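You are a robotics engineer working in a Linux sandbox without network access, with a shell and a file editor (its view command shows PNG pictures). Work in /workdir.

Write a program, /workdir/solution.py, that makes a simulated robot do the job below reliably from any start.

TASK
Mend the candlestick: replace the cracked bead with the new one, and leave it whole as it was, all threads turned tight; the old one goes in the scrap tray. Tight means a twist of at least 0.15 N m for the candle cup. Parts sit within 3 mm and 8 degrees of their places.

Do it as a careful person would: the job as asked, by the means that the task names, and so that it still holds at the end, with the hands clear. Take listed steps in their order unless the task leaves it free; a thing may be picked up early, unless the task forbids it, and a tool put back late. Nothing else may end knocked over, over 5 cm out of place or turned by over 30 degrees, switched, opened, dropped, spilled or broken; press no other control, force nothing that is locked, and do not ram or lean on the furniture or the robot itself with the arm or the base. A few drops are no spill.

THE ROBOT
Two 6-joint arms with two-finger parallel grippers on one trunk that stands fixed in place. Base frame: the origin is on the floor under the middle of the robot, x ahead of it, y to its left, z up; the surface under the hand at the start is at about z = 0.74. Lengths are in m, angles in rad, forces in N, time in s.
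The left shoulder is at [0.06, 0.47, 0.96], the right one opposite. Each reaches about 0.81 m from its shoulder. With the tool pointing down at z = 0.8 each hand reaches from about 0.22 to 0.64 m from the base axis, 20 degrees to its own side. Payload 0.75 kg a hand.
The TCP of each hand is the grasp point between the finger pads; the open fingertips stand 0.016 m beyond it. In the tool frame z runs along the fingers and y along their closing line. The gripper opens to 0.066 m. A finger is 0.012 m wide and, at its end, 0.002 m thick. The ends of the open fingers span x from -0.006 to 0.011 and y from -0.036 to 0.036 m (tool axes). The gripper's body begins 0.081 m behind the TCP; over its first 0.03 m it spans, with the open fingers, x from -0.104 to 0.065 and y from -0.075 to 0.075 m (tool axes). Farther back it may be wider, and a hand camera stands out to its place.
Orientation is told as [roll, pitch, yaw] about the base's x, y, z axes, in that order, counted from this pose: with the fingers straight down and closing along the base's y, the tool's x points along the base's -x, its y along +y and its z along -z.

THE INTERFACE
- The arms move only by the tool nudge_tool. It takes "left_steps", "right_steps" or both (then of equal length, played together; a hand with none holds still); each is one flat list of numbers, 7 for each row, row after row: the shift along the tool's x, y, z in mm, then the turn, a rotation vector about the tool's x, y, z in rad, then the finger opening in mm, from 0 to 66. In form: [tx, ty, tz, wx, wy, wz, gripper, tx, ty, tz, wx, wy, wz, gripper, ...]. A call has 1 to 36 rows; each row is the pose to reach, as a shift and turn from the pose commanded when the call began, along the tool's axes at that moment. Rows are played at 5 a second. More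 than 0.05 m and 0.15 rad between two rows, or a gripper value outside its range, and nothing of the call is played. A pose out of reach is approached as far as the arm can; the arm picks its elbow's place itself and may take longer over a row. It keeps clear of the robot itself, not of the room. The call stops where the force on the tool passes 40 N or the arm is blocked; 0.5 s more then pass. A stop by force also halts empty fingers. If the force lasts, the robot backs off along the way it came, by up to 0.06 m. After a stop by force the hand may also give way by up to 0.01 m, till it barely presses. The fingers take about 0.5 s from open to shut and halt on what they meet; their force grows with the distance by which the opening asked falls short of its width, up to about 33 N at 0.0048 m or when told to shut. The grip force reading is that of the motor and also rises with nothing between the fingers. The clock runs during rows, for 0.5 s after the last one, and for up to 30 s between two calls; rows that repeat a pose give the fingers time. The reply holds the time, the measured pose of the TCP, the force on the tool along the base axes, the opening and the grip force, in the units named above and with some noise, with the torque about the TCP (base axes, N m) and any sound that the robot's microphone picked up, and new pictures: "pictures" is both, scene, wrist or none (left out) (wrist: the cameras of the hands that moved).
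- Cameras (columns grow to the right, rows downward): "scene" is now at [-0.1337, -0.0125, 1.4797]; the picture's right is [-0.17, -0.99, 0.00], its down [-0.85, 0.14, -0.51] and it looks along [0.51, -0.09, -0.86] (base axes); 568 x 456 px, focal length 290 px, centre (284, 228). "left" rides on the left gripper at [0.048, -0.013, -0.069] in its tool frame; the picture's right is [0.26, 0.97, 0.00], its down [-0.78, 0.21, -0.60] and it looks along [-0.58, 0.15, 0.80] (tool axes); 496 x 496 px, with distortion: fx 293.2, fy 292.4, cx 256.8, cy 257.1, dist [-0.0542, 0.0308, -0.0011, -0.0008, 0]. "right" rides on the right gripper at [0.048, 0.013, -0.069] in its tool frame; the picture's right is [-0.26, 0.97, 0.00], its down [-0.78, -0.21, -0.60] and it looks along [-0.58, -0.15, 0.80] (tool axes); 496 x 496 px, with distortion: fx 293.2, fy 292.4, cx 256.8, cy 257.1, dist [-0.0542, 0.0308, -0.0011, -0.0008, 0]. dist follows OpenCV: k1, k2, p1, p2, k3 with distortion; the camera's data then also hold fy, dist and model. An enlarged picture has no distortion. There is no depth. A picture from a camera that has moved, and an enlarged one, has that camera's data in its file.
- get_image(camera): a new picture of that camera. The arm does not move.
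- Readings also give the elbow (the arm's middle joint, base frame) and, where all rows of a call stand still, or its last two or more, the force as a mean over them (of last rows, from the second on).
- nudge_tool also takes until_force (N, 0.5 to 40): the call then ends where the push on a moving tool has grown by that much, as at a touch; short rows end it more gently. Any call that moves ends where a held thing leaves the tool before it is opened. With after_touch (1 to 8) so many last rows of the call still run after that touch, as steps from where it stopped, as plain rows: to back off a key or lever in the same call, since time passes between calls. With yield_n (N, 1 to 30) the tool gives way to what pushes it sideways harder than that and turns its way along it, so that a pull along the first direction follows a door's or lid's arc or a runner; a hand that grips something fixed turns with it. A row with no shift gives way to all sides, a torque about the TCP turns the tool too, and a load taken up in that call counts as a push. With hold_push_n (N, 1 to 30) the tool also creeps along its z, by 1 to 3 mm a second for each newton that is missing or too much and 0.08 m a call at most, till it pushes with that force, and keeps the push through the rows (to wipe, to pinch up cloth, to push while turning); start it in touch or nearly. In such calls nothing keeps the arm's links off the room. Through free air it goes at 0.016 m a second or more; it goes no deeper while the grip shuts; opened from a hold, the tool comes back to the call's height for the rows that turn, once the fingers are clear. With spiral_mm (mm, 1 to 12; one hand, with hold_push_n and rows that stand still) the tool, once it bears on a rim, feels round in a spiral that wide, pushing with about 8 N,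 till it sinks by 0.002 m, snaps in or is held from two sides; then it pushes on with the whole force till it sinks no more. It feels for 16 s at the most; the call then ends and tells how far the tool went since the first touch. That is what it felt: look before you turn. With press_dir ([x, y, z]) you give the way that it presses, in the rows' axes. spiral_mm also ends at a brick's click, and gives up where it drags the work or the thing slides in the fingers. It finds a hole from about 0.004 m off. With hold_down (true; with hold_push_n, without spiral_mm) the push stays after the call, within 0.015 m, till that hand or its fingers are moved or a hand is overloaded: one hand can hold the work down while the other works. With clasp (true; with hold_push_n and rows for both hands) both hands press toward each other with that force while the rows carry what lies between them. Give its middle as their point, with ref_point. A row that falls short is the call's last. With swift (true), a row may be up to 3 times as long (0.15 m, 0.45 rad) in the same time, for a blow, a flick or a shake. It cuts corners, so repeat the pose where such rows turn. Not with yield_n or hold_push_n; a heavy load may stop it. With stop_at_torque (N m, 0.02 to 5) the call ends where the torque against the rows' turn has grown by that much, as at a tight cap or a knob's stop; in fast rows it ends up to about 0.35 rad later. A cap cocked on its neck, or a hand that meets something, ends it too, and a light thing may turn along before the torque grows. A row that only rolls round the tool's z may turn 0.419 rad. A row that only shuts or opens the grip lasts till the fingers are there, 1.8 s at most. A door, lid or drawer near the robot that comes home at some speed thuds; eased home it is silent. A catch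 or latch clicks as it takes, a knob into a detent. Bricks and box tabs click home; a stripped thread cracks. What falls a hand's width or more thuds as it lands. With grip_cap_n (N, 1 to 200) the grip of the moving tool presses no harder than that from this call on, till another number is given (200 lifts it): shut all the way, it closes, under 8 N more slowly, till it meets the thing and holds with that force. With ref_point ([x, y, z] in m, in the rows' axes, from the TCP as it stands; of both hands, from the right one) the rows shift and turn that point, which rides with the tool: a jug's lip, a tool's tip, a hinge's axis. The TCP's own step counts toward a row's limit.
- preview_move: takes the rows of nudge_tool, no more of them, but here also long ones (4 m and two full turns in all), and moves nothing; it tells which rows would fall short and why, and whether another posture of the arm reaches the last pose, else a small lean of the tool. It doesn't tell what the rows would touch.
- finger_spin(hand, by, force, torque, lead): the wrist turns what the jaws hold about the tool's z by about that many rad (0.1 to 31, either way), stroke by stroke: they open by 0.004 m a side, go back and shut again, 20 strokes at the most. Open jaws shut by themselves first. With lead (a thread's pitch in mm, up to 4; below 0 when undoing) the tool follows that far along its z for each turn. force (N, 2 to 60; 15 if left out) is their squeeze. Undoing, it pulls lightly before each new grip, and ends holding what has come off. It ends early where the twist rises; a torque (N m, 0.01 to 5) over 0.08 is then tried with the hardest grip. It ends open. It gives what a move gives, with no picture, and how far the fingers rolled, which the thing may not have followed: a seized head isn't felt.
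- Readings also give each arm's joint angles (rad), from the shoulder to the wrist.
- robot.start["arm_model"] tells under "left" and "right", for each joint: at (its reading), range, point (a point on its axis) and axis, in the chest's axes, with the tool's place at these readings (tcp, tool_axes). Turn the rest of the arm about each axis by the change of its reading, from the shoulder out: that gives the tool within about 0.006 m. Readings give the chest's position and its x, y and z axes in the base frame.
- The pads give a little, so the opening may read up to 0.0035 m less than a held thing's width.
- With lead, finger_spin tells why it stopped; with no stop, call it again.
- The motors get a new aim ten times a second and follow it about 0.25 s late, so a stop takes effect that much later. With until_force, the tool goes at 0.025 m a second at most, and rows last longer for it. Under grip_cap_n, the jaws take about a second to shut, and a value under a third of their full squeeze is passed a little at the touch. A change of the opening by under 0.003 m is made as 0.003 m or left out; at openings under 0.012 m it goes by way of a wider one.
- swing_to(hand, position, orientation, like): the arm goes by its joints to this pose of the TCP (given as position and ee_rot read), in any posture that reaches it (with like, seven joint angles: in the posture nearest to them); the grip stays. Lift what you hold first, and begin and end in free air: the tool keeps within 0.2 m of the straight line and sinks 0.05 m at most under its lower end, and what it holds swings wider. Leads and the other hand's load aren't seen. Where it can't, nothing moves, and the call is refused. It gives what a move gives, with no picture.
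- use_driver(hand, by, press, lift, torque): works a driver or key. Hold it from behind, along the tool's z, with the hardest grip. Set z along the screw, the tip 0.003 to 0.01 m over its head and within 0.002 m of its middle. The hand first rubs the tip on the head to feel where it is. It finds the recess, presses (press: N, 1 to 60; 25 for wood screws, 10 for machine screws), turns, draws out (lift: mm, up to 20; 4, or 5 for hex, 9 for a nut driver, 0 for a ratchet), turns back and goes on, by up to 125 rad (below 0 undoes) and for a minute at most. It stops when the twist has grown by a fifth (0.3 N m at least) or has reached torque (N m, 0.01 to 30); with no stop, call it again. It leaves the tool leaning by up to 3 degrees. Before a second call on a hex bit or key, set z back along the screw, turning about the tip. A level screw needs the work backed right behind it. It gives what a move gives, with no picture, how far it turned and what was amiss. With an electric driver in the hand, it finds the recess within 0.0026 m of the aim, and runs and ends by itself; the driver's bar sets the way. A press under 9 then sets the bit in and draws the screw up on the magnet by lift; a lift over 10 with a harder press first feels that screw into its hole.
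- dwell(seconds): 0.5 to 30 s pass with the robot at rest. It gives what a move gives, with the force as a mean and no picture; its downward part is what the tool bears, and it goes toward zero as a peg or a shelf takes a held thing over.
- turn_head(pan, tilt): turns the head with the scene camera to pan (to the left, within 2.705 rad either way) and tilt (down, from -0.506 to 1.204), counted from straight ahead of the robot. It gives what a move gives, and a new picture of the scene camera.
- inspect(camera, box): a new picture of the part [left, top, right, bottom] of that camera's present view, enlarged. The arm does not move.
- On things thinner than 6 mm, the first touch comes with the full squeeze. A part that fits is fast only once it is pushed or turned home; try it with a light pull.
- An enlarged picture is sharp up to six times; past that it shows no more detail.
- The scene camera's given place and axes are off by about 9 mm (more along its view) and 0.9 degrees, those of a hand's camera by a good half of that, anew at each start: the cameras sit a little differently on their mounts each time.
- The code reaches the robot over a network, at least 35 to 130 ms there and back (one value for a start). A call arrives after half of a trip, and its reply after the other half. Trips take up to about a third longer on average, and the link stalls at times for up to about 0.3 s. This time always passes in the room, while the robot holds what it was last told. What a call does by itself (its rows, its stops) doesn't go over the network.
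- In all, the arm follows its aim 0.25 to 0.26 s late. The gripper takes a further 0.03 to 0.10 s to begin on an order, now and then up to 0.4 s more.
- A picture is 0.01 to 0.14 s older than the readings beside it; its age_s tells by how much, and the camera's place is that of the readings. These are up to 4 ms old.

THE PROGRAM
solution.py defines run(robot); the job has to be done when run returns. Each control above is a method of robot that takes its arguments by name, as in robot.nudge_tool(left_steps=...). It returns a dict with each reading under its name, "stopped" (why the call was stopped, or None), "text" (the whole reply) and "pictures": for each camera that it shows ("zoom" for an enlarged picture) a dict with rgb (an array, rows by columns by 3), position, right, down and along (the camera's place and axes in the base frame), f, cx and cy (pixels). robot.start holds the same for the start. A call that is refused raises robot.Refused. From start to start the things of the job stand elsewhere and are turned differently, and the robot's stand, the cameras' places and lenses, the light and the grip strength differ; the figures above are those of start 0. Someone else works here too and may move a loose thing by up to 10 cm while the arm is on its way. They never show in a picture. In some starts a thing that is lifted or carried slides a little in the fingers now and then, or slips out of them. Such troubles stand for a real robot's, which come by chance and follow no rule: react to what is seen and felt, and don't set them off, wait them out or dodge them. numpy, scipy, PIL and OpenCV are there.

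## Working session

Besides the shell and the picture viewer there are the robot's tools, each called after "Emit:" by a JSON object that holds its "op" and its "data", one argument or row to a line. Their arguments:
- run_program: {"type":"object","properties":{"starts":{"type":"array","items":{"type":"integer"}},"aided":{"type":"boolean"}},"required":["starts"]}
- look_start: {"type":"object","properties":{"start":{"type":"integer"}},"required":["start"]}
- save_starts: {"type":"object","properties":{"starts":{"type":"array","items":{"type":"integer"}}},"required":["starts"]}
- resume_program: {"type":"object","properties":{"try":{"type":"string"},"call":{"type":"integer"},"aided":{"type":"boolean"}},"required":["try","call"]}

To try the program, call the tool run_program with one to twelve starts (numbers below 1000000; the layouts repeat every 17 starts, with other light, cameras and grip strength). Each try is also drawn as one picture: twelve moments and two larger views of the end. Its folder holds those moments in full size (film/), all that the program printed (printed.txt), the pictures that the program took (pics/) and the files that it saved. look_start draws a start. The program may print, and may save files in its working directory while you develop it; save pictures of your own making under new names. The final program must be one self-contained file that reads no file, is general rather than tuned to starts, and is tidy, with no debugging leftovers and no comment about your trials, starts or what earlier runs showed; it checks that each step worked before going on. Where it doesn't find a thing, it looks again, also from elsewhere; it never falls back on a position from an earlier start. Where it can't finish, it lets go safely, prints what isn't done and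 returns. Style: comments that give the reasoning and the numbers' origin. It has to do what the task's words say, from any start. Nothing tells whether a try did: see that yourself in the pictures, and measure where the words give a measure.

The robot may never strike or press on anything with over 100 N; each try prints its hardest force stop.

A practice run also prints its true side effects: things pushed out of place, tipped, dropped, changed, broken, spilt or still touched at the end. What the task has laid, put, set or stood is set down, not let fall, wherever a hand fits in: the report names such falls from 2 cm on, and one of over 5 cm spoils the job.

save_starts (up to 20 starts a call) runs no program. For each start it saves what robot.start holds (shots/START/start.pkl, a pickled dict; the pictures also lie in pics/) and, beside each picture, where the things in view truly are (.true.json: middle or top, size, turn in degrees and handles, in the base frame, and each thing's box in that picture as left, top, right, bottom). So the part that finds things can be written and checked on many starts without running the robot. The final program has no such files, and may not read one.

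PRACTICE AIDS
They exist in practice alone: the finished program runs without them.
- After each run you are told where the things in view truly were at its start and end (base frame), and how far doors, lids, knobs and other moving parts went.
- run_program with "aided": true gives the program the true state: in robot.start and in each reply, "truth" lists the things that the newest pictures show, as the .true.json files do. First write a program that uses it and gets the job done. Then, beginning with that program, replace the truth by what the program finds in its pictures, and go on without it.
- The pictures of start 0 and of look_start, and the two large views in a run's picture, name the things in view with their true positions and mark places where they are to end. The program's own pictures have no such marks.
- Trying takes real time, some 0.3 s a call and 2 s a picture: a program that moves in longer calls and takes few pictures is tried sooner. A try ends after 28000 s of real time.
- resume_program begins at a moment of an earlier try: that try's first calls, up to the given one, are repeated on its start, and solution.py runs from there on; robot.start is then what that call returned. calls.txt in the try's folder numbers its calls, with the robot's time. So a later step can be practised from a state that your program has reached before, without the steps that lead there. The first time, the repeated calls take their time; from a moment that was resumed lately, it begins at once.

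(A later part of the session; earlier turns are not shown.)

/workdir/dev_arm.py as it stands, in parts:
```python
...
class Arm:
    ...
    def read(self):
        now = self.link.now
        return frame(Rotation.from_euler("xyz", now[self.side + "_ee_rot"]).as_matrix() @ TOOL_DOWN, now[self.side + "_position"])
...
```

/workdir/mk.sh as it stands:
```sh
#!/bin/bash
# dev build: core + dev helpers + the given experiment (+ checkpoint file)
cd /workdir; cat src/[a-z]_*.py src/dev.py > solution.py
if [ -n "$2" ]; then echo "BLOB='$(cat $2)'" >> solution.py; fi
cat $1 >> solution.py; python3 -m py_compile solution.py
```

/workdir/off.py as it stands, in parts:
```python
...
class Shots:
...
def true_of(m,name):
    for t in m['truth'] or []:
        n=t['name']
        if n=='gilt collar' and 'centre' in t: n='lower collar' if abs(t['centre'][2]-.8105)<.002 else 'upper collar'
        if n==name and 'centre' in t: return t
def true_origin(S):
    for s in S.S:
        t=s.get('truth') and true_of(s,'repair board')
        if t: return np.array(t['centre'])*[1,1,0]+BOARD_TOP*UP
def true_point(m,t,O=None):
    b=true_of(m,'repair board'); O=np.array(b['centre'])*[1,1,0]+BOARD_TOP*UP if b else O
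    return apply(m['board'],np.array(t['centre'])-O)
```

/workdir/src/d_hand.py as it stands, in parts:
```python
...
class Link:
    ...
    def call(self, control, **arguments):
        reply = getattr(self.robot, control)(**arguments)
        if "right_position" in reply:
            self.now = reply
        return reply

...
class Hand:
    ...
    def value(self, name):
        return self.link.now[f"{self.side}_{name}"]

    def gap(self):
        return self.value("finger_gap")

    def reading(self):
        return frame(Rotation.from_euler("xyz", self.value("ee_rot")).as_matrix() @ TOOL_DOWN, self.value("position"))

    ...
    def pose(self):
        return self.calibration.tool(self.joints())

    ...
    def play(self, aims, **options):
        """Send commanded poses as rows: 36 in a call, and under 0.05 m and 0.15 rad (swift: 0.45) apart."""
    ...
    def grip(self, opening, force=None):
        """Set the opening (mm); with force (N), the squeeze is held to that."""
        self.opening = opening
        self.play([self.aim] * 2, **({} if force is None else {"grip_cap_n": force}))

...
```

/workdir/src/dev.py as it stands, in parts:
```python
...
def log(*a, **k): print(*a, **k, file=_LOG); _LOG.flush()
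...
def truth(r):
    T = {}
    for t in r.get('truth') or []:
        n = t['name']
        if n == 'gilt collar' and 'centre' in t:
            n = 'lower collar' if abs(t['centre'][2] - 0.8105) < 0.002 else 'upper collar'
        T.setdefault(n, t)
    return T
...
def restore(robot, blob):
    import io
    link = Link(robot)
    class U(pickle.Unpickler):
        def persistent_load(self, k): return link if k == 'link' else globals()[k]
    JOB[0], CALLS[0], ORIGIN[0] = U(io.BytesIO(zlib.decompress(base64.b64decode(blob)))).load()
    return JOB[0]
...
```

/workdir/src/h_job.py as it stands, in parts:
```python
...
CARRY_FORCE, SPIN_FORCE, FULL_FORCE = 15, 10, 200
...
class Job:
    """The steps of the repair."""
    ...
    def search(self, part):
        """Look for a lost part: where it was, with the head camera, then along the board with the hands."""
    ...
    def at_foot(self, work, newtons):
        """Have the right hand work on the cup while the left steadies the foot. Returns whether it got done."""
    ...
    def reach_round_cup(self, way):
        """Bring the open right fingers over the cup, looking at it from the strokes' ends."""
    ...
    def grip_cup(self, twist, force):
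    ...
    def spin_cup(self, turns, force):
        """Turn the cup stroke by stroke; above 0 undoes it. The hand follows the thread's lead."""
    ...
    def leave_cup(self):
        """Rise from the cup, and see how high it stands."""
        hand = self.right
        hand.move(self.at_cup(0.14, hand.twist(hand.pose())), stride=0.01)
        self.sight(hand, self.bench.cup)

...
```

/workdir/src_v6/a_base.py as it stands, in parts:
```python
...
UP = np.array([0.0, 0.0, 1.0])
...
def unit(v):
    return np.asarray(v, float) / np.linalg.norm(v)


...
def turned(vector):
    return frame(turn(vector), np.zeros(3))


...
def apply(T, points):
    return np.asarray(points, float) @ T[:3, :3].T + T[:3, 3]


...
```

```bash
cd /workdir; f(){ sed -n "$2p" runs/031_start$1/log.txt | sed 's/  */ /g' | sed 's/| foot \(\[[^]]*\]\)[^|]*| cup/| foot \1 cup/; s/| pan.*//; s/gap 0.0[0-9]* gf/gf/; s/board True fingers 2//' | cut -c1-190; echo; }; f 25 440,452; f 25 462,474;  f 25 520,533; f 43 538,549; f 43 558,572; f 50 384,395
```

```text
 > thread (right, candle cup, T[ -0.1 0.7 102. ]z[0. 0. 1.]) #258 t=530.2 r=887
 < travel r #259 to [ 1.6 1.9 157.7] miss 2.3 -1.6 0.005 F [-4.8, -5.9, -2.5] gf 14.5 twist -0.11 q [ 0.75 0.72 0.98 -0.04 1.32 0.11]
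 < look shot 78  tcp [ -0.3 0.6 156.2] gap 0.0267 | foot [ 0. 1. 56.] cup [ -2. 0. 142.] y117.0 t0 
 < see_held held mid [ 3.5 -0.2 13.6] axis [-0.1 0.002 -0.995] world mid [ -2. -0.8 142.3] merits [1.72 0.99 1.14 0.71 1.01 0.55 0.8 0.59 0.76]
 < move r #261 to [ 1.8 2. 149.9] miss 0.9 -1.7 0.005 F [-2.7, -2.4, -1.5] gf 13.8
 < move r #262 to [ 1.8 2. 149.9] miss 1.9 2.0 0.007 F [-1.2, 0.0, -3.1] gf 14.2
 < move r #263 to [ 1.8 2. 149.9] miss 1.2 1.0 0.005 F [3.7, 3.8, -1.5] gf 14.0
 < move r #264 to [ 1.8 2. 149.9] miss 0.8 0.1 0.001 F [4.4, 3.5, -0.2] gf 14.1
 < move r #265 to [ 1.8 2. 149.9] miss 0.7 -0.1 0.005 F [4.6, 4.1, -1.9] gf 14.0
 < move r #266 to [ 1.8 2. 137.9] miss 1.2 2.0 0.003 F [-2.4, -2.0, 1.7] gf 13.6
 < look shot 79  tcp [ 2.7 2.7 139.9] gap 0.0267 | foot [ 0. 1. 56.] cup [ 1. 2. 126.] y118.0 t5 
 < see_held held mid [ 1. -0.3 15.6] axis [-0.101 0.003 -0.995] world mid [ 3.3 2.8 124.4] merits [1.07 1.71 0.87 0.8 0.83 0.69 0.75 0.37 0.67]
 < thread RAISED Setback: it doesn't go down over the rod

 < look shot 81  tcp [ -1.9 -0.1 158.9] gap 0.0267 | foot [ 0. 1. 56.] cup [ -3. -1. 145.] y118.0 t5 
 < see_held held mid [-0.3 -0.5 16.4] axis [-0.102 0.003 -0.995] world mid [ -0.2 0.6 142.6] merits [1.19 1.74 0.96 0.61 0.71 0.48 0.73 0.37 0.66]
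 < move r #273 to [ -1.6 -0. 152.3] miss 1.2 -0.3 0.006 F [-3.8, -2.7, -3.3] gf 14.0
 < move r #274 to [ -1.6 -0. 152.3] miss 1.1 1.4 0.003 F [-1.7, -0.9, -1.9] gf 13.8
 < move r #275 to [ -1.6 -0. 152.3] miss 1.0 1.3 0.003 F [5.6, 5.9, 0.4] gf 14.2
 < move r #276 to [ -1.6 -0. 152.3] miss 0.4 0.3 0.003 F [-0.3, 0.4, -1.3] gf 14.2
 < move r #277 to [ -1.6 -0. 140.3] miss 2.6 5.7 0.010 F [3.5, 2.8, 9.4] gf 14.6
 < look shot 82  tcp [ 0.4 1.6 146.1] gap 0.0269 | foot [ 0. 1. 56.] cup [ -1. 1. 132.] y118.0 t5 
 < see_held held mid [-0.3 -0.5 16.4] axis [-0.102 0.003 -0.995] world mid [ 2.4 2.4 129.9] merits [1.04 1.73 0.76 0.76 0.61 0.54 0.6 0.51 0.57]
 < move r #279 to [ -1.6 -0. 139.8] miss 2.7 6.3 0.017 F [-1.2, -0.9, 5.5] gf 14.2
 < look shot 83  tcp [ 0.4 1.6 146.3] gap 0.0267 | foot [ 0. 1. 56.] cup [ -1. 1. 132.] y118.0 t5 
 < see_held held mid [-0.3 -0.5 16.4] axis [-0.102 0.003 -0.995] world mid [ 2.4 2.6 130.1] merits [0.99 1.75 0.8 0.77 0.85 0.64 0.65 0.47 0.61]
 < thread RAISED Setback: it doesn't go down over the rod

 < move r #306 to [ 1.9 1.7 151.2] miss 1.1 1.0 0.007 F [-0.3, -0.3, -2.3] gf 12.5
 < move r #307 to [ 1.9 1.7 151.2] miss 0.2 0.6 0.001 F [-1.7, -1.6, -1.8] gf 13.3
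 < move r #308 to [ 1.9 1.7 139.2] miss 0.6 2.7 0.004 F [-4.7, -4.2, -1.2] gf 13.2
 < look shot 93  tcp [ 2.2 2.3 142. ] gap 0.0267 | foot [ 0. 1. 56.] cup [ 1. 1. 126.] y117.0 t1 
 < see_held held mid [ 3.6 0.1 14.9] axis [-0.104 0.001 -0.995] world mid [ 0.4 1.2 126.8] merits [1.65 0.86 1.07 0.78 0.94 0.68 0.79 0.35 0.67]
 < move r #310 to [ 2.1 1.8 138.7] miss 0.9 2.3 0.005 F [-3.6, -2.8, -2.8] gf 13.2
 < look shot 94  tcp [ 2.6 2.6 140.9] gap 0.0269 | foot [ 1. 1. 57.] cup [ 1. 2. 125.] y117.0 t1 
 < see_held held mid [ 3.5 0.2 14.8] axis [-0.105 0.002 -0.994] world mid [ 0.8 1.7 125.8] merits [1.62 0.96 1.04 0.73 0.97 0.73 0.76 0.29 0.78]
 > let_go (right, candle cup, T[ 0.3 0.7 106. ]z[0. 0. 1.]) #311 t=620.5 r=1084
 < grip (42.0,) F [-3.1, -2.6, -1.3] gf 0.0
 < move r #313 to [ 2.5 2.6 174.2] miss 0.6 0.8 0.002 F [-2.7, -3.2, -3.3] gf 0.1
 < look shot 95  tcp [ 2.9 3. 175. ] gap 0.0416 | foot [ 0. 1. 56.] cup [ 0. 1. 125.] y118.0 t0 
 < see_on_rod candle cup [ -0.3 0.6 106.4] merits [1.49 1.5 1.46]
 < sight candle cup on the rod mid [ -0.3 0.6 125.4] off [-1.2 -1.1 0.4] foot [0.4 0.8 0. ]

 > thread (right, candle cup, T[ -0.1 0.5 102. ]z[-0. 0. 1.]) #332 t=655.0 r=1111
 < travel r #333 to [ 1.4 2.3 157.2] miss 1.9 -2.0 0.007 F [-2.1, -2.3, -0.9] gf 14.0 twist 0.04 q [ 0.95 0.44 1.47 -0.03 1.24 -0.01]
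 < look shot 100  tcp [ -0.1 1.1 155.3] gap 0.0268 | foot [ 0. 1. 56.] cup [ -1. -1. 141.] y116.0 t0 
 < see_held held mid [ 2.8 0.1 13.3] axis [ 0.004 -0.001 -1. ] world mid [ -1.8 -1.3 142. ] merits [1.5 0.81 0.95 0.58 0.85 0.59 0.44 0.53 0.37]
 < move r #335 to [ 1.8 3. 149.3] miss 1.9 1.4 0.004 F [0.3, 1.0, -0.8] gf 13.7
 < move r #336 to [ 1.8 3. 149.3] miss 1.2 0.5 0.004 F [-1.3, -3.0, -0.4] gf 14.2
 < move r #337 to [ 1.8 3. 149.3] miss 0.8 1.2 0.002 F [-3.2, -4.2, -2.3] gf 14.0
 < move r #338 to [ 1.8 3. 149.3] miss 0.4 -0.9 0.002 F [-0.9, -1.3, -0.6] gf 14.1
 < move r #339 to [ 1.8 3. 137.3] miss 4.5 7.3 0.022 F [0.2, 0.1, 5.1] gf 13.8
 < look shot 101  tcp [ 4.6 6.8 144.6] gap 0.0268 | foot [ 0. 1. 56.] cup [ 3. 4. 131.] y116.0 t7 
 < see_held held mid [ 3.5 -0.1 12.7] axis [-0.143 0.002 -0.99 ] world mid [ 2.8 4. 131.8] merits [0.88 1.65 0.83 1.01 0.68 0.49 0.7 0.52 0.62]
 < thread RAISED Setback: it doesn't go down over the rod

 < travel r #344 to [ 0.7 2.1 157.1] miss 2.6 -0.6 0.003 F [2.0, 4.2, -0.9] gf 14.1 twist 0.04 q [ 0.95 0.36 1.61 -0.02 1.03 -0.02]
 < look shot 103  tcp [ 2.2 4. 156.5] gap 0.0268 | foot [ 0. 1. 56.] cup [ 2. 3. 139.] y116.0 t0 
 < see_held held mid [ 3.2 -0.1 16.7] axis [-0.141 0.002 -0.99 ] world mid [ 1.7 3.3 139.5] merits [1.64 0.89 1.65 0.55 0.71 0.49 0.65 0.44 0.66]
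 < move r #346 to [ 0.5 1.4 153. ] miss 0.3 0.9 0.005 F [-0.6, -0.1, -2.8] gf 14.0
 < move r #347 to [ 0.5 1.4 141. ] miss 1.7 1.9 0.004 F [-0.9, -1.8, 0.9] gf 14.3
 < look shot 104  tcp [ 0.8 3. 142.8] gap 0.0268 | foot [ 0. 1. 57.] cup [ 1. 2. 125.] y116.0 t1 
 < see_held held mid [ 3.4 -0.5 16.4] axis [-0.143 0.003 -0.99 ] world mid [ 0.5 1.9 126.1] merits [1.51 0.92 0.97 0.54 0.78 0.53 0.6 0.26 0.64]
 < move r #349 to [ 0.3 1.7 140.2] miss 1.7 2.6 0.001 F [2.2, 1.0, 2.8] gf 13.7
 < look shot 105  tcp [ 1.3 3. 142.9] gap 0.0268 | foot [ 1. 1. 57.] cup [ 1. 2. 125.] y116.0 t1 
 < see_held held mid [ 3.6 -0.1 16.6] axis [-0.145 0.003 -0.989] world mid [ 0.7 2.1 126. ] merits [1.5 1.56 0.91 0.65 0.79 0.47 0.61 0.29 0.41]
 > let_go (right, candle cup, T[ 0. 0.6 106. ]z[0. 0. 1.]) #350 t=681.1 r=1178
 < grip (42.0,) F [2.2, 2.1, -0.4] gf 0.1
 < move r #352 to [ 1.5 3.2 176.1] miss 1.2 1.7 0.003 F [0.7, 1.8, -1.5] gf 0.1
 < look shot 106  tcp [ 2.4 4.1 177.7] gap 0.0416 | foot [ 0. 1. 56.] cup [ 0. 1. 125.] y116.0 t0 
 < see_on_rod candle cup [ -0.1 0.7 106.7] merits [1.35 1.35 1.34]

 < see_held held mid [ 3.6 -0. 12.9] axis [ 0.004 -0.002 -1. ] world mid [ -74.4 -124.7 68.2] merits [1.58 0.86 1.6 0.45 0.78 0.45 0.77 0.49 0.73]
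 > thread (right, candle cup, T[ 0.3 0.4 102. ]z[-0. -0. 1.]) #230 t=434.0 r=768
 < travel r #231 to [ 2.4 3.3 156.9] miss 2.6 -1.2 0.005 F [-1.7, -2.1, -0.7] gf 12.4 twist 0.14 q [ 0.8 0.42 1.51 -0.02 1.21 -0.19]
 < look shot 68  tcp [ 0.6 1.8 155.8] gap 0.0269 | foot [ 0. 1. 56.] cup [ 0. -1. 143.] y118.0 t0 
 < see_held held mid [ 4.3 -0.1 12.9] axis [ 0.005 -0.001 -1. ] world mid [ -1.9 -1.9 143. ] merits [1.46 0.84 1.46 0.61 0.8 0.45 0.75 0.44 0.68]
 < move r #233 to [ 2.8 4. 148.8] miss 1.5 1.5 0.004 F [-1.8, -2.0, -1.8] gf 12.4
 < move r #234 to [ 2.8 4. 148.8] miss 1.1 1.0 0.005 F [1.2, 0.9, -1.4] gf 12.5
 < move r #235 to [ 2.8 4. 148.8] miss 0.3 -1.3 0.005 F [0.8, 0.8, -0.9] gf 12.7
 < move r #236 to [ 2.8 4. 136.8] miss 3.7 5.7 0.013 F [1.0, 2.5, 3.2] gf 13.0
 < look shot 69  tcp [ 4.5 7.3 142.6] gap 0.0269 | foot [ 1. 1. 56.] cup [ 4. 4. 130.] y117.0 t10 
 < see_held held mid [ 4.3 -0.7 12.3] axis [-0.169 -0.003 -0.986] world mid [ 2.5 3.5 130.3] merits [0.82 1.6 0.79 0.93 0.65 0.53 0.67 0.52 0.45]
 < thread RAISED Setback: it doesn't go down over the rod
```

```bash
cd /workdir; cat > an30.py <<'E'
exec(open('/workdir/off.py').read())
import re
res={}
for run in sorted(glob.glob('runs/03[01]_*')+glob.glob('runs/029_*')):
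    S=Shots(os.path.basename(run)); O=true_origin(S)
    L=open(run+'/log.txt').read().split('\n')
    for i,l in enumerate(L):
        m=re.search(r'< look shot (\d+)',l)
        if not m: continue
        k=int(m.group(1)); d=S.S[k]
        if not d['tag'].endswith('thread/see_held') or not d['truth']: continue
        nxt=[x for x in L[i+1:i+4] if '< see_held held' in x]
        if not nxt: continue
        w=np.array(re.search(r'world mid \[([^]]*)\]',nxt[0]).group(1).split(),float)/1000
        t=true_of(d,d['part']); f=true_of(d,'silver stem') or true_of(d,'candlestick foot')
        if t is None or f is None or t['tilt']>1 or w[2]<0.125 or (d['part']=='candle cup' and w[2]<.137): continue
        est=apply(d['board'],w); tp=true_point(d,t,O); fp=true_point(d,f,O)
        nf=S.S[k+1]['foot'][:3,3]
        R=d['tool'][:3,:3]; ax=unit(R[:,0]*[1,1,0]); B=np.array([ax,np.cross(ax,UP),UP])
        res.setdefault(d['part'],[]).append(np.r_[B@(est-tp),(B@(nf-fp))[:2]])
for p,a in res.items():
    a=np.array(a)*1000; r=a[:,:2]-a[:,3:]
    print(p,len(a),'part',a[:,:3].mean(0).round(2),a[:,:3].std(0).round(2),'foot',a[:,3:].mean(0).round(2),a[:,3:].std(0).round(2),'rel',r.mean(0).round(2),r.std(0).round(2))
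E
python3 an30.py
```

```text
new bead 13 part [-0.15  0.1   0.04] [0.41 0.59 0.34] foot [0.19 0.08] [0.36 0.4 ] rel [-0.34  0.02] [0.67 0.59]
upper collar 14 part [0.04 0.08 0.25] [0.51 0.48 0.54] foot [-0.23  0.13] [0.28 0.46] rel [ 0.27 -0.04] [0.46 0.46]
drip pan 12 part [0.69 0.17 1.02] [0.34 0.42 0.42] foot [-0.07  0.06] [0.29 0.42] rel [0.77 0.11] [0.43 0.43]
candle cup 14 part [0.34 0.17 0.36] [0.56 0.51 0.37] foot [-0.04  0.03] [0.36 0.46] rel [0.39 0.14] [0.59 0.41]
```

```bash
cd /workdir; g(){ awk '/> wind_up/,/< wind_up/' runs/031_start$1/log.txt | grep "< play" | awk '{printf "%s/%s ", $4,$6} END{print ""}'; grep "< grip (0, 200)" runs/031_start$1/log.txt | tail -1 | sed 's/  */ /g'; grep "< press" runs/031_start$1/log.txt | tail -1| sed 's/  */ /g'; }; for s in 25 20 43 30; do echo == $s; g $s; done; grep "< look" runs/031_start25/log.txt | tail -9 | sed 's/.*shot/shot/; s/board.*| foot/foot/; s/| pan.*//'
```

```text
== 25
0.144/0.016 0.077/0.016 0.133/0.019 0.193/0.020 0.147/0.021 0.119/0.014 0.164/0.015 0.138/0.025 0.118/0.020 0.152/0.021 0.134/0.028 0.177/0.017 0.109/0.015 0.175/0.021 0.146/0.017 0.119/0.015 0.144/0.020 0.119/0.016 0.184/0.018 0.156/0.022 0.166/0.023 0.212/0.025 0.235/0.021 0.189/0.022 0.107/0.018 0.140/0.014 0.141/0.021 0.202/0.029 0.216/0.027 0.196/0.019 0.155/0.019 0.111/0.015 0.209/0.024 0.196/0.016 0.126/0.012 
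 < grip (0, 200) F [-2.9, -2.4, 0.1] gap 0.0265 gf 27.5
 < press F [4.4, -3.8, 14.5] gap 0.0 gf 22.0 tcp [-42.7 18.1 22.5]
== 20
0.046/-0.001 0.049/0.005 0.029/-0.001 0.041/0.002 0.047/-0.000 0.014/0.001 0.045/0.002 0.050/0.003 0.051/0.004 0.080/0.007 0.067/0.008 0.155/0.019 0.206/0.018 0.130/0.010 0.191/0.016 0.128/0.014 0.181/0.019 0.143/0.016 0.156/0.014 0.067/0.008 0.106/0.014 0.125/0.018 0.225/0.026 0.196/0.023 0.198/0.021 0.174/0.023 0.175/0.019 0.207/0.025 0.238/0.025 0.224/0.026 0.280/0.030 0.268/0.036 
 < grip (0, 200) F [4.4, 3.2, 0.6] gap 0.0263 gf 32.8
 < press F [1.5, -3.2, 15.2] gap 0.0 gf 3.5 tcp [-6.9 45.4 22.5]
== 43
0.130/0.017 0.119/0.014 0.179/0.015 0.130/0.014 0.159/0.020 0.129/0.019 0.179/0.023 0.138/0.019 0.169/0.024 0.168/0.021 0.178/0.025 0.160/0.019 0.188/0.025 0.159/0.018 0.196/0.021 0.199/0.025 0.207/0.028 0.229/0.029 0.227/0.030 0.226/0.030 0.258/0.029 0.207/0.030 0.227/0.031 0.227/0.027 0.227/0.029 0.246/0.032 0.266/0.029 0.196/0.028 0.194/0.025 0.176/0.024 0.167/0.029 0.216/0.033 0.224/0.025 0.207/0.026 0.239/0.030 
 < grip (0, 200) F [1.7, 3.0, 1.9] gap 0.0266 gf 28.0
 < press F [0.0, -0.3, 17.9] gap 0.0 gf 0.6 tcp [ 5.6 45.6 24.3]
== 30
0.160/0.015 0.278/0.029 0.208/0.030 0.238/0.029 0.284/0.039 0.317/0.038 
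 < grip (0, 200) F [5.1, 6.2, -0.3] gap 0.0265 gf 31.1
 < press F [0.8, 0.1, 17.5] gap 0.0 gf 0.1 tcp [-42.3 17.7 24.1]
shot 93 foot [ 0.  1. 56.] y-90.0 t0 | cup [  1.   1. 126.] y117.0 t1 
shot 94 foot [ 1.  1. 57.] y-90.0 t1 | cup [  1.   2. 125.] y117.0 t1 
shot 95 foot [ 0.  1. 56.] y-90.0 t0 | cup [  0.   1. 125.] y118.0 t0 
shot 96 foot [ 0.  1. 56.] y-90.0 t0 | cup [  0.   1. 125.] y118.0 t0 
shot 97 foot [ 0.  1. 56.] y-90.0 t0 | cup [  0.   1. 125.] y118.0 t0 
shot 98 foot [ 0.  1. 56.] y-90.0 t0 | cup [  0.   1. 124.] y118.0 t0 
shot 99 foot [ 0.  1. 56.] y-90.0 t0 | cup [  0.   1. 124.] y118.0 t0 
shot 100 foot [ 0.  1. 56.] y-90.0 t0 | cup [  0.   1. 124.] y118.0 t0 
shot 101 foot [ 0.  0. 56.] y-94.0 t0 | cup [  0.   0. 119.] y74.0 t0 
```

```bash
cd /workdir; ls runs/031_start25/ | grep ck_ | tail -3; cat > x40.py <<'E'
def body(robot):
    j = restore(robot, BLOB)
    def tl(tag):
        r = j.link.call('get_image', camera='right'); r2 = j.link.call('get_image', camera='left')
        T = {**truth(r2), **truth(r)}
        h = j.right
        print(tag, 'hand', round(np.degrees(np.arctan2(-h.reading()[0, 1], h.reading()[1, 1])), 1), {k.split()[-1] + k[0]: (v.get('yaw'), v['centre'][2]) for k, v in T.items() if 'centre' in v and k in ('candle cup', 'drip pan', 'candlestick foot', 'new bead', 'silver stem')})
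    def steps(n, by):
        hand = j.right; tq = []
        step = turned(-by * hand.pose()[:3, :3].T @ UP)
        for k in range(n):
            hand.play([hand.aim @ step]); tq.append(round(-np.dot(hand.value("wrist_torque"), hand.reading()[:3, 2]), 2))
        print('  tq', tq)
    def wind_up():
        j.grip_cup(0.6, FULL_FORCE); tl('gripped')
        for k in range(5):
            steps(10, 0.02); tl(f'after {k}')
        j.right.grip(j.bench.cup.opening); tl('open')
        j.grip_cup(-0.3, FULL_FORCE); tl('regripped')
        for k in range(3):
            steps(8, -0.02); tl(f'undo {k}')
        j.right.grip(j.bench.cup.opening)
        return 1
    j.wind_up = wind_up
    j.at_foot(j.tighten, 8)
E
./mk.sh x40.py runs/031_start25/ck_314_at_foot_tighten.txt
```

```text
ck_403_bring_bead.txt
ck_73_bring_cup.txt
ck_91_bring_pan.txt
```

Emit:
{"op": "resume_program", "data": {
  "try": "031_start25",
  "call": 314,
  "aided": true
}}

```text
start 25: the program ran to its end; ended at 625 s after 0 calls; force stops 0; side effects: none; picture: runs/032_start25/film.png
truly, at the start (base frame, m): silver stem middle [0.48, -0.098, 0.791], turned -90.0 degrees; gilt collar middle [0.48, -0.098, 0.81], turned -90.0 degrees; new bead middle [0.442, 0.056, 0.765], turned 45.0 degrees; drip pan middle [0.48, -0.098, 0.855], turned -90.0 degrees; candle cup middle [0.48, -0.098, 0.873], turned -90.0 degrees; cracked bead middle [0.48, -0.098, 0.828], turned -90.0 degrees; candle scrap top [0.54, -0.278, 0.756], turned -90.0 degrees; candlestick foot middle [0.48, -0.098, 0.808], turned -90.0 degrees; repair board middle [0.48, -0.098, 0.75], turned -90.0 degrees; scrap tray middle [0.54, -0.278, 0.766], turned -90.0 degrees
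truly, at the end (base frame, m): silver stem middle [0.48, -0.097, 0.791], turned -90.0 degrees; new bead middle [0.481, -0.097, 0.828], turned 5.0 degrees; drip pan middle [0.481, -0.097, 0.855], turned -120.0 degrees; candle cup middle [0.48, -0.097, 0.877], turned 118.0 degrees; cracked bead middle [0.543, -0.277, 0.769], turned -126.0 degrees; candle scrap top [0.54, -0.278, 0.756], turned -90.0 degrees; candlestick foot middle [0.48, -0.097, 0.808], turned -90.0 degrees; repair board middle [0.48, -0.098, 0.75], turned -90.0 degrees; scrap tray middle [0.54, -0.278, 0.766], turned -90.0 degrees; candlestick leaflet middle [0.831, -0.067, 0.873], turned -100.0 degrees
Traceback (most recent call last):
  File "solution.py", line 2088, in run
    body(robot)
    ~~~~^^^^^^^
  File "solution.py", line 2120, in body
    j.at_foot(j.tighten, 8)
    ~~~~~~~~~^^^^^^^^^^^^^^
  File "solution.py", line 2080, in g
    checkpoint(f"{CALLS[0]}_{n}_" + (a[0].name.split()[-1] if n != 'at_foot' else a[0].__name__))
    ~~~~~~~~~~^^^^^^^^^^^^^^^^^^^^^^^^^^^^^^^^^^^^^^^^^^^^^^^^^^^^^^^^^^^^^^^^^^^^^^^^^^^^^^^^^^^
  File "solution.py", line 2066, in checkpoint
    b = io.BytesIO(); _P(b).dump((JOB[0], CALLS[0], ORIGIN[0]))
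                      ~~~~~~~~~~^^^^^^^^^^^^^^^^^^^^^^^^^^^^^^^
AttributeError: Can't get local object 'body.<locals>.wind_up'
```

```bash
cd /workdir; sed -i 's/    j.wind_up = wind_up/    Job.wind_up = lambda self: wind_up()/' x40.py; ./mk.sh x40.py runs/031_start25/ck_314_at_foot_tighten.txt
```

```text
(no output)
```

Emit:
{"op": "resume_program", "data": {
  "try": "031_start25",
  "call": 314,
  "aided": true
}}

```text
start 25: the program ran to its end; ended at 842 s after 154 calls; force stops 0; side effects: none; picture: runs/033_start25/film.png
truly, at the start (base frame, m): silver stem middle [0.48, -0.098, 0.791], turned -90.0 degrees; gilt collar middle [0.48, -0.098, 0.81], turned -90.0 degrees; new bead middle [0.442, 0.056, 0.765], turned 45.0 degrees; drip pan middle [0.48, -0.098, 0.855], turned -90.0 degrees; candle cup middle [0.48, -0.098, 0.873], turned -90.0 degrees; cracked bead middle [0.48, -0.098, 0.828], turned -90.0 degrees; candle scrap top [0.54, -0.278, 0.756], turned -90.0 degrees; candlestick foot middle [0.48, -0.098, 0.808], turned -90.0 degrees; repair board middle [0.48, -0.098, 0.75], turned -90.0 degrees; scrap tray middle [0.54, -0.278, 0.766], turned -90.0 degrees
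truly, at the end (base frame, m): silver stem middle [0.48, -0.098, 0.791], turned -94.0 degrees; gilt collar middle [0.48, -0.098, 0.81], turned -94.0 degrees; new bead middle [0.48, -0.098, 0.828], turned 1.0 degrees; gilt collar middle [0.48, -0.098, 0.845], turned -95.0 degrees; drip pan middle [0.481, -0.098, 0.855], turned -125.0 degrees; candle cup middle [0.48, -0.097, 0.873], turned 36.0 degrees; cracked bead middle [0.543, -0.277, 0.769], turned -126.0 degrees; candle scrap top [0.54, -0.277, 0.756], turned -90.0 degrees; candlestick foot middle [0.48, -0.097, 0.808], turned -94.0 degrees; repair board middle [0.48, -0.097, 0.75], turned -90.0 degrees; scrap tray middle [0.54, -0.277, 0.766], turned -90.0 degrees; candlestick leaflet middle [0.831, -0.067, 0.873], turned -100.0 degrees
footc': (-94.0, 0.808)}
  tq [np.float64(0.26), np.float64(0.24), np.float64(0.27), np.float64(0.29), np.float64(0.24), np.float64(0.35), np.float64(0.28), np.float64(0.26), np.float64(0.23), np.float64(0.24)]
after 1 hand 56.2 {'stems': (-94.0, 0.789), 'beadn': (0.0, 0.826), 'pand': (-125.0, 0.854), 'cupc': (50.0, 0.871), 'footc': (-94.0, 0.808)}
  tq [np.float64(0.33), np.float64(0.26), np.float64(0.28), np.float64(0.3), np.float64(0.31), np.float64(0.28), np.float64(0.31), np.float64(0.28), np.float64(0.27), np.float64(0.26)]
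after 2 hand 44.7 {'stems': (-95.0, 0.789), 'beadn': (-1.0, 0.826), 'pand': (-126.0, 0.854), 'cupc': (41.0, 0.871), 'footc': (-95.0, 0.808)}
  tq [np.float64(0.22), np.float64(0.26), np.float64(0.16), np.float64(0.26), np.float64(0.22), np.float64(0.13), np.float64(0.19), np.float64(0.24), np.float64(0.26), np.float64(0.25)]
after 3 hand 33.1 {'stems': (-95.0, 0.789), 'beadn': (-1.0, 0.826), 'pand': (-127.0, 0.854), 'cupc': (32.0, 0.871), 'footc': (-95.0, 0.808)}
  tq [np.float64(0.25), np.float64(0.25), np.float64(0.23), np.float64(0.14), np.float64(0.19), np.float64(0.21), np.float64(0.15), np.float64(0.21), np.float64(0.17), np.float64(0.22)]
after 4 hand 21.0 {'stems': (-96.0, 0.789), 'beadn': (-2.0, 0.826), 'pand': (-128.0, 0.854), 'cupc': (29.0, 0.871), 'footc': (-96.0, 0.808)}
open hand 19.8 {'stems': (-96.0, 0.789), 'beadn': (-2.0, 0.826), 'pand': (-128.0, 0.854), 'cupc': (29.0, 0.871), 'footc': (-96.0, 0.808)}
regripped hand 25.6 {'stems': (-96.0, 0.789), 'beadn': (-1.0, 0.826), 'pand': (-128.0, 0.854), 'cupc': (30.0, 0.871), 'footc': (-95.0, 0.808)}
  tq [np.float64(-0.08), np.float64(-0.22), np.float64(-0.33), np.float64(-0.27), np.float64(-0.36), np.float64(-0.22), np.float64(-0.18), np.float64(-0.2)]
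undo 0 hand 33.4 {'stems': (-95.0, 0.789), 'beadn': (-1.0, 0.826), 'pand': (-127.0, 0.854), 'cupc': (32.0, 0.871), 'footc': (-95.0, 0.808)}
  tq [np.float64(-0.23), np.float64(-0.22), np.float64(-0.17), np.float64(-0.18), np.float64(-0.21), np.float64(-0.12), np.float64(-0.14), np.float64(-0.14)]
undo 1 hand 42.8 {'stems': (-94.0, 0.789), 'beadn': (0.0, 0.826), 'pand': (-126.0, 0.854), 'cupc': (34.0, 0.871), 'footc': (-94.0, 0.808)}
  tq [np.float64(-0.12), np.float64(-0.15), np.float64(-0.23), np.float64(-0.21), np.float64(-0.25), np.float64(-0.23), np.float64(-0.2), np.float64(-0.26)]
undo 2 hand 51.3 {'stems': (-94.0, 0.79), 'beadn': (1.0, 0.826), 'pand': (-125.0, 0.854), 'cupc': (36.0, 0.871), 'footc': (-94.0, 0.808)}
```

```bash
cd /workdir; sed 's/np.float64//g; s/[()]//g' runs/033_start25/printed.txt | head -5 | cut -c1-200; grep -n "spin_cup\|< grip (0\|< move.*tq" runs/033_start25/log.txt | tail -22 | sed 's/  */ /g' | cut -c1-150
```

```text
gripped hand 77.4 {'stems': -93.0, 0.789, 'beadn': 2.0, 0.826, 'pand': -124.0, 0.854, 'cupc': 71.0, 0.871, 'footc': -93.0, 0.808}
  tq [0.05, 0.16, 0.11, 0.18, 0.15, 0.08, 0.18, 0.27, 0.25, 0.23]
after 0 hand 67.6 {'stems': -94.0, 0.789, 'beadn': 1.0, 0.826, 'pand': -125.0, 0.854, 'cupc': 61.0, 0.871, 'footc': -94.0, 0.808}
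  tq [0.26, 0.24, 0.27, 0.29, 0.24, 0.35, 0.28, 0.26, 0.23, 0.24]
after 1 hand 56.2 {'stems': -94.0, 0.789, 'beadn': 0.0, 0.826, 'pand': -125.0, 0.854, 'cupc': 50.0, 0.871, 'footc': -94.0, 0.808}
36: < move r #337 to [ -0.5 0.9 137.3] miss 0.7 -1.4 0.003 F [-4.5, -3.1, -1.5] gap 0.0419 gf 0.1 tq -0.01
37: < grip (0, 10) F [-5.0, -4.7, 0.5] gap 0.0269 gf 8.0
38: < move r #339 to [ -0.5 0.9 136. ] miss 1.0 -2.8 0.007 F [-4.0, -4.0, -7.8] gap 0.0269 gf 8.3 tq 0.02
40: < move r #341 to [ -0.5 0.9 136.5] miss 0.5 0.2 0.002 F [-2.8, -2.7, -1.1] gap 0.0419 gf 0.1 tq -0.04
41: < grip (0, 10) F [4.7, 4.2, 5.2] gap 0.0269 gf 8.3
42: < move r #343 to [ -0.5 0.9 135.3] miss 1.1 1.1 0.003 F [-3.0, -3.1, 0.8] gap 0.0269 gf 7.9 tq -0.01
44: < move r #345 to [ -0.5 0.9 135.8] miss 0.7 0.0 0.006 F [-5.7, -4.7, -0.9] gap 0.0419 gf 0.1 tq -0.00
45: < grip (0, 10) F [-4.9, -4.3, -0.6] gap 0.0269 gf 8.3
46: < move r #347 to [ -0.5 0.9 134.5] miss 0.6 -0.4 0.001 F [4.5, 3.4, 5.6] gap 0.0269 gf 8.3 tq -0.03
48: < move r #349 to [ -0.5 0.9 135. ] miss 1.7 -3.6 0.011 F [-1.3, -0.8, -1.4] gap 0.0419 gf 0.1 tq -0.01
49: < move r #350 to [ -0.5 0.9 135. ] miss 0.6 -2.7 0.004 F [8.4, 8.1, -0.8] gap 0.0419 gf 0.0 tq -0.04
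50: < move r #351 to [ -0.5 0.9 135. ] miss 0.8 -0.4 0.002 F [5.5, 4.8, 0.2] gap 0.0419 gf 0.0 tq -0.00
51: < grip (0, 10) F [0.7, 0.3, -0.2] gap 0.0269 gf 7.7
52: < move r #353 to [ -0.5 0.9 133.7] miss 0.3 0.3 0.003 F [0.2, 0.9, 1.0] gap 0.0269 gf 8.4 tq 0.04
54: < move r #355 to [ -0.5 0.9 134.2] miss 0.5 0.6 0.004 F [6.8, 6.9, 0.4] gap 0.0419 gf 0.0 tq -0.01
55: < grip (0, 10) F [6.8, 5.4, -0.5] gap 0.0269 gf 7.9
56: < move r #357 to [ -0.5 0.9 133. ] miss 0.3 0.3 0.003 F [0.0, -0.4, 1.0] gap 0.0269 gf 8.6 tq 0.02
58: < move r #359 to [ -0.5 0.9 133.5] miss 0.2 0.4 0.003 F [4.8, 3.3, 0.5] gap 0.0419 gf 0.1 tq -0.03
59: < grip (0, 10) F [3.0, 3.2, -0.2] gap 0.0269 gf 8.1
60: < move r #361 to [ -0.5 0.9 133. ] miss 5.8 2.3 0.016 F [-5.9, -3.1, -0.4] gap 0.0251 gf 8.5 tq 0.02
63: < grip (0, 200) F [3.2, 2.6, 0.2] gap 0.0267 gf 28.1
66: < grip (0, 200) F [-2.3, -2.3, 0.5] gap 0.0267 gf 28.2
```

```bash
cd /workdir; cat > x41.py <<'E'
def body(robot):
    j = restore(robot, BLOB)
    def tl(tq):
        T = truth(j.link.call('get_image', camera='right')); h = j.right
        log('TQ', 'hand', round(np.degrees(np.arctan2(-h.reading()[0, 1], h.reading()[1, 1])), 1), 'cup', T['candle cup']['yaw'], 'foot', T.get('candlestick foot', {}).get('yaw'), 'pan', T['drip pan']['yaw'], tq, 'mean', round(float(np.mean(tq or [0])), 3), 'F', h.value('contact_force'), 'gap', h.gap())
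    def steps(n, by):
        hand = j.right; tq = []
        step = turned(-by * hand.pose()[:3, :3].T @ UP)
        for k in range(n):
            hand.play([hand.aim @ step]); tq.append(round(float(-np.dot(hand.value("wrist_torque"), hand.reading()[:3, 2])), 2))
        tl(tq)
    def unscrew(self):
        j.reach_round_cup(1)
        j.grip_cup(-0.4, FULL_FORCE); tl([])
        for k in range(11): steps(5, -0.02)
        for k in range(16): steps(5, 0.02)
        j.right.grip(j.bench.cup.opening); j.leave_cup()
        return 1
    Job.unscrew = unscrew
    j.at_foot(j.unscrew, 8)
E
./mk.sh x41.py runs/031_start25/ck_28_at_foot_unscrew.txt
```

```text
(no output)
```

Emit:
{"op": "resume_program", "data": {
  "try": "031_start25",
  "call": 28,
  "aided": true
}}

```text
start 25: the program ran to its end; ended at 230 s after 189 calls; force stops 0; side effects: none; picture: runs/034_start25/film.png
truly, at the start (base frame, m): silver stem middle [0.48, -0.098, 0.791], turned -90.0 degrees; gilt collar middle [0.48, -0.098, 0.81], turned -90.0 degrees; new bead middle [0.442, 0.056, 0.765], turned 45.0 degrees; drip pan middle [0.48, -0.098, 0.855], turned -90.0 degrees; candle cup middle [0.48, -0.098, 0.873], turned -90.0 degrees; cracked bead middle [0.48, -0.098, 0.828], turned -90.0 degrees; candle scrap top [0.54, -0.278, 0.756], turned -90.0 degrees; candlestick foot middle [0.48, -0.098, 0.808], turned -90.0 degrees; repair board middle [0.48, -0.098, 0.75], turned -90.0 degrees; scrap tray middle [0.54, -0.278, 0.766], turned -90.0 degrees
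truly, at the end (base frame, m): silver stem middle [0.48, -0.097, 0.791], turned -90.0 degrees; gilt collar middle [0.48, -0.097, 0.81], turned -90.0 degrees; new bead middle [0.442, 0.057, 0.765], turned 45.0 degrees; gilt collar middle [0.48, -0.097, 0.845], turned -90.0 degrees; drip pan middle [0.48, -0.097, 0.855], turned -90.0 degrees; candle cup middle [0.48, -0.097, 0.873], turned -117.0 degrees; cracked bead middle [0.48, -0.097, 0.828], turned -90.0 degrees; candle scrap top [0.54, -0.277, 0.756], turned -90.0 degrees; candlestick foot middle [0.48, -0.097, 0.808], turned -90.0 degrees; repair board middle [0.48, -0.097, 0.75], turned -90.0 degrees; scrap tray middle [0.54, -0.277, 0.766], turned -90.0 degrees; candlestick leaflet middle [0.831, -0.067, 0.873], turned -100.0 degrees
```

```bash
cd /workdir; grep TQ runs/034_start25/log.txt | cut -c4-140
```

```text
hand 20.1 cup -89.0 foot -90.0 pan -90.0 [] mean 0.0 F [-5.5, -5.7, -0.4] gap 0.0267
hand 25.9 cup -83.0 foot -90.0 pan -90.0 [-0.02, -0.03, -0.0, -0.05, -0.03] mean -0.026 F [-5.8, -5.5, -0.1] gap 0.0267
hand 31.5 cup -78.0 foot -90.0 pan -90.0 [-0.08, -0.02, -0.03, -0.01, -0.04] mean -0.036 F [-0.1, -0.3, 1.7] gap 0.0267
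hand 36.9 cup -72.0 foot -90.0 pan -90.0 [-0.05, -0.06, -0.03, -0.04, -0.05] mean -0.046 F [4.9, 3.3, 5.2] gap 0.0267
hand 42.9 cup -66.0 foot -90.0 pan -90.0 [-0.05, -0.06, -0.06, -0.02, -0.0] mean -0.038 F [0.1, -1.0, 1.8] gap 0.0267
hand 48.5 cup -61.0 foot -90.0 pan -90.0 [-0.01, -0.03, -0.05, 0.0, -0.02] mean -0.022 F [4.0, 3.8, 4.7] gap 0.0267
hand 54.3 cup -55.0 foot -90.0 pan -90.0 [-0.04, -0.02, -0.04, 0.0, -0.06] mean -0.032 F [-1.3, -0.9, 1.6] gap 0.0267
hand 60.0 cup -49.0 foot -90.0 pan -90.0 [-0.03, -0.02, -0.01, -0.05, -0.04] mean -0.03 F [-0.6, 0.8, 3.6] gap 0.0267
hand 65.7 cup -44.0 foot -90.0 pan -90.0 [-0.03, -0.04, -0.06, -0.05, -0.04] mean -0.044 F [-1.0, -0.3, 1.2] gap 0.0267
hand 71.6 cup -38.0 foot -90.0 pan -90.0 [-0.03, -0.0, -0.01, -0.02, -0.04] mean -0.02 F [-0.7, -1.0, 1.7] gap 0.0267
hand 77.3 cup -32.0 foot -90.0 pan -90.0 [-0.05, -0.04, -0.02, -0.04, -0.05] mean -0.04 F [-2.0, -1.7, 0.8] gap 0.0267
hand 83.2 cup -26.0 foot -90.0 pan -90.0 [-0.05, -0.05, -0.04, -0.02, -0.04] mean -0.04 F [-1.0, -1.0, 1.0] gap 0.0267
hand 78.1 cup -31.0 foot -90.0 pan -90.0 [0.04, 0.03, 0.01, 0.04, 0.05] mean 0.034 F [-6.8, -6.1, 0.3] gap 0.0267
hand 72.3 cup -37.0 foot -90.0 pan -90.0 [0.04, 0.05, 0.02, 0.02, 0.05] mean 0.036 F [-2.3, -1.6, 0.1] gap 0.0267
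hand 66.5 cup -43.0 foot -90.0 pan -90.0 [0.02, 0.02, 0.03, -0.0, 0.04] mean 0.022 F [-2.2, -2.2, 0.5] gap 0.0267
hand 60.9 cup -48.0 foot -90.0 pan -90.0 [0.04, -0.0, 0.05, 0.03, -0.0] mean 0.024 F [-1.7, -2.2, 1.2] gap 0.0267
hand 54.9 cup -54.0 foot -90.0 pan -90.0 [0.05, 0.06, 0.04, 0.04, 0.03] mean 0.044 F [-2.5, -2.1, 0.7] gap 0.0267
hand 49.2 cup -60.0 foot -90.0 pan -90.0 [0.01, 0.04, 0.02, 0.04, 0.04] mean 0.03 F [-1.1, -0.6, 2.9] gap 0.0267
hand 43.6 cup -66.0 foot -90.0 pan -90.0 [0.06, 0.03, 0.03, 0.02, 0.04] mean 0.036 F [-1.9, -2.0, 1.1] gap 0.0267
hand 38.0 cup -71.0 foot -90.0 pan -90.0 [0.05, 0.01, 0.05, 0.02, 0.01] mean 0.028 F [-1.7, -1.7, 0.4] gap 0.0267
hand 31.9 cup -78.0 foot -90.0 pan -90.0 [0.06, 0.03, 0.03, 0.01, 0.04] mean 0.034 F [-2.4, -2.2, 0.8] gap 0.0267
hand 26.1 cup -83.0 foot -90.0 pan -90.0 [0.06, 0.02, 0.02, 0.03, 0.04] mean 0.034 F [-3.0, -2.5, 1.0] gap 0.0267
hand 20.5 cup -89.0 foot -90.0 pan -90.0 [0.01, 0.03, -0.02, 0.02, 0.03] mean 0.014 F [-2.3, -2.5, 1.1] gap 0.0267
hand 15.0 cup -94.0 foot -90.0 pan -90.0 [0.04, 0.03, 0.03, 0.03, 0.06] mean 0.038 F [-2.7, -4.4, 0.9] gap 0.0267
hand 8.7 cup -101.0 foot -90.0 pan -90.0 [0.01, 0.0, 0.04, 0.02, 0.04] mean 0.022 F [-3.7, -3.9, -0.5] gap 0.0267
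hand 3.2 cup -106.0 foot -90.0 pan -90.0 [0.04, -0.01, 0.01, 0.05, 0.01] mean 0.02 F [-2.4, -3.5, 0.2] gap 0.0267
hand -2.7 cup -112.0 foot -90.0 pan -90.0 [0.07, 0.02, 0.02, 0.03, 0.02] mean 0.032 F [-2.1, -3.4, 1.0] gap 0.0267
hand -8.2 cup -117.0 foot -90.0 pan -90.0 [0.05, -0.01, 0.0, 0.03, 0.03] mean 0.02 F [-2.8, -3.5, 1.2] gap 0.0267
```

```bash
cd /workdir; python3 - <<'E'
s=open('x41.py').read()
a=s.index("        j.grip_cup(-0.4"); b=s.index("        j.right.grip(j.bench.cup.opening); j.leave")
s=s[:a]+'''        for k in range(2): j.spin_cup(-0.3, SPIN_FORCE); tl([])
        j.grip_cup(0.3, FULL_FORCE); tl([])
        for k in range(2): steps(4, -0.12)
        for k in range(24): steps(5, 0.02)
        for k in range(12): steps(5, -0.02)
'''+s[b:]
open('x41.py','w').write(s)
E
./mk.sh x41.py runs/031_start25/ck_28_at_foot_unscrew.txt
```

```text
(no output)
```

Emit:
{"op": "resume_program", "data": {
  "try": "031_start25",
  "call": 28,
  "aided": true
}}

```text
start 25: the program ran to its end; ended at 125 s after 30 calls; force stops 0; side effects: none; picture: runs/035_start25/film.png
truly, at the start (base frame, m): silver stem middle [0.48, -0.098, 0.791], turned -90.0 degrees; gilt collar middle [0.48, -0.098, 0.81], turned -90.0 degrees; new bead middle [0.442, 0.056, 0.765], turned 45.0 degrees; drip pan middle [0.48, -0.098, 0.855], turned -90.0 degrees; candle cup middle [0.48, -0.098, 0.873], turned -90.0 degrees; cracked bead middle [0.48, -0.098, 0.828], turned -90.0 degrees; candle scrap top [0.54, -0.278, 0.756], turned -90.0 degrees; candlestick foot middle [0.48, -0.098, 0.808], turned -90.0 degrees; repair board middle [0.48, -0.098, 0.75], turned -90.0 degrees; scrap tray middle [0.54, -0.278, 0.766], turned -90.0 degrees
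truly, at the end (base frame, m): silver stem middle [0.479, -0.097, 0.793], turned -90.0 degrees; gilt collar middle [0.479, -0.097, 0.813], turned -90.0 degrees; new bead middle [0.442, 0.056, 0.765], turned 45.0 degrees; gilt collar middle [0.477, -0.095, 0.848], turned -90.0 degrees; drip pan middle [0.477, -0.095, 0.857], turned -90.0 degrees; candle cup middle [0.476, -0.094, 0.875], turned 64.0 degrees; cracked bead middle [0.478, -0.096, 0.83], turned -90.0 degrees; candle scrap top [0.54, -0.278, 0.756], turned -90.0 degrees; candlestick foot middle [0.479, -0.097, 0.811], turned -90.0 degrees; repair board middle [0.48, -0.098, 0.75], turned -90.0 degrees; scrap tray middle [0.54, -0.278, 0.766], turned -90.0 degrees; candlestick leaflet middle [0.831, -0.067, 0.873], turned -100.0 degrees
```

```bash
cd /workdir; grep TQ runs/035_start25/log.txt | cut -c4-140 | sed 's/pan [-0-9.]* //'
```

```text
hand -94.0 cup 62.0 foot -92.0 [] mean 0.0 F [-1.5, -1.4, -2.2] gap 0.0421
```

```bash
cd /workdir; tail -22 runs/035_start25/log.txt | sed 's/  */ /g' | cut -c1-260
```

```text
 < move r #44 to [ -0.5 0.1 133.7] miss 1.5 0.3 0.004 F [4.2, 4.1, 1.9] gap 0.0421 gf 0.1 tq 0.00
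 < move r #45 to [ -0.5 0.1 133.7] miss 0.5 1.6 0.002 F [-5.1, -4.8, -2.1] gap 0.0421 gf 0.0 tq 0.02
 < grip (0, 10) F [-2.6, -3.5, 0.0] gap 0.0269 gf 7.3
 < move r #47 to [ -0.5 0.1 133. ] miss 3.0 0.1 0.013 F [-1.7, -1.0, -0.4] gap 0.026 gf 7.9 tq 0.03
 < grip (42.0,) F [-1.5, -1.4, -2.2] gap 0.0421 gf 0.0
TQ hand -94.0 cup 62.0 foot -92.0 pan -92.0 [] mean 0.0 F [-1.5, -1.4, -2.2] gap 0.0421
 > spin_cup (-0.3, 10) #49 t=99.5 r=98
 < move r #50 to [ -0.5 0.1 133.5] miss 0.7 -2.2 0.003 F [6.3, 5.1, 0.2] gap 0.0421 gf 0.0 tq -0.01
 < move r #51 to [ -0.5 0.1 133.5] miss 0.5 0.4 0.003 F [-5.3, -5.7, -2.4] gap 0.0421 gf 0.0 tq 0.01
 < grip (0, 10) F [-2.2, -2.3, 2.4] gap 0.0269 gf 8.4
 !! call 53 nudge_tool stopped in row 9 (right hand): the held thing left the tool; the commanded pose is now the measured one ['stopped in row 9 (right hand): the held thing left the tool; the commanded pose is now the measured one']
 < play RAISED Setback: the right arm stopped short (stopped in row 9 (right hand): the held thing left the tool; the commanded pose is now the measured one)
 < move RAISED Setback: the right arm stopped short (stopped in row 9 (right hand): the held thing left the tool; the commanded pose is now the measured one)
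 < spin_cup RAISED Setback: the right arm stopped short (stopped in row 9 (right hand): the held thing left the tool; the commanded pose is now the measured one)
 > recover (right) #53 t=110.9 r=119
 < grip (42.0,) F [-2.8, -3.6, -0.5] gap 0.0416 gf 0.2
 < move r #55 to [ -6.7 -0.6 160. ] miss 1.3 -2.9 0.004 F [7.2, 6.9, 1.5] gap 0.0416 gf 0.0
 > release_foot () #56 t=115.3 r=124
 < travel r #57 to [-186.9 -312.9 248. ] miss 2.4 1.6 0.008 F [3.6, 0.3, 1.7] gap 0.0416 gf 0.0 twist -0.28 q [ 0.26 -0.38 2.15 -0.03 1.34 0.24]
 < move l #58 to [-94.2 39.3 130.6] miss 6.5 38.5 0.075 F [0.5, -0.9, -2.3] gap 0.0 gf 21.5
 < at_foot False
END 58 124.9 real 131 cpu 4
```

```bash
cd /workdir; ls runs/035_start25/film/ | tr '\n' ' '; python3 - <<'E'
import cv2
im=cv2.imread('/workdir/runs/035_start25/film.png'); print(im.shape)
h=im.shape[0]; cv2.imwrite('/workdir/m.png',im[int(h*0.55):])
E
```

```text
00_49s.png 01_58s.png 02_66s.png 03_73s.png 04_79s.png 05_88s.png 06_93s.png 07_99s.png 08_105s.png 09_112s.png 10_121s.png 11_125s.png (1000, 1280, 3)
```

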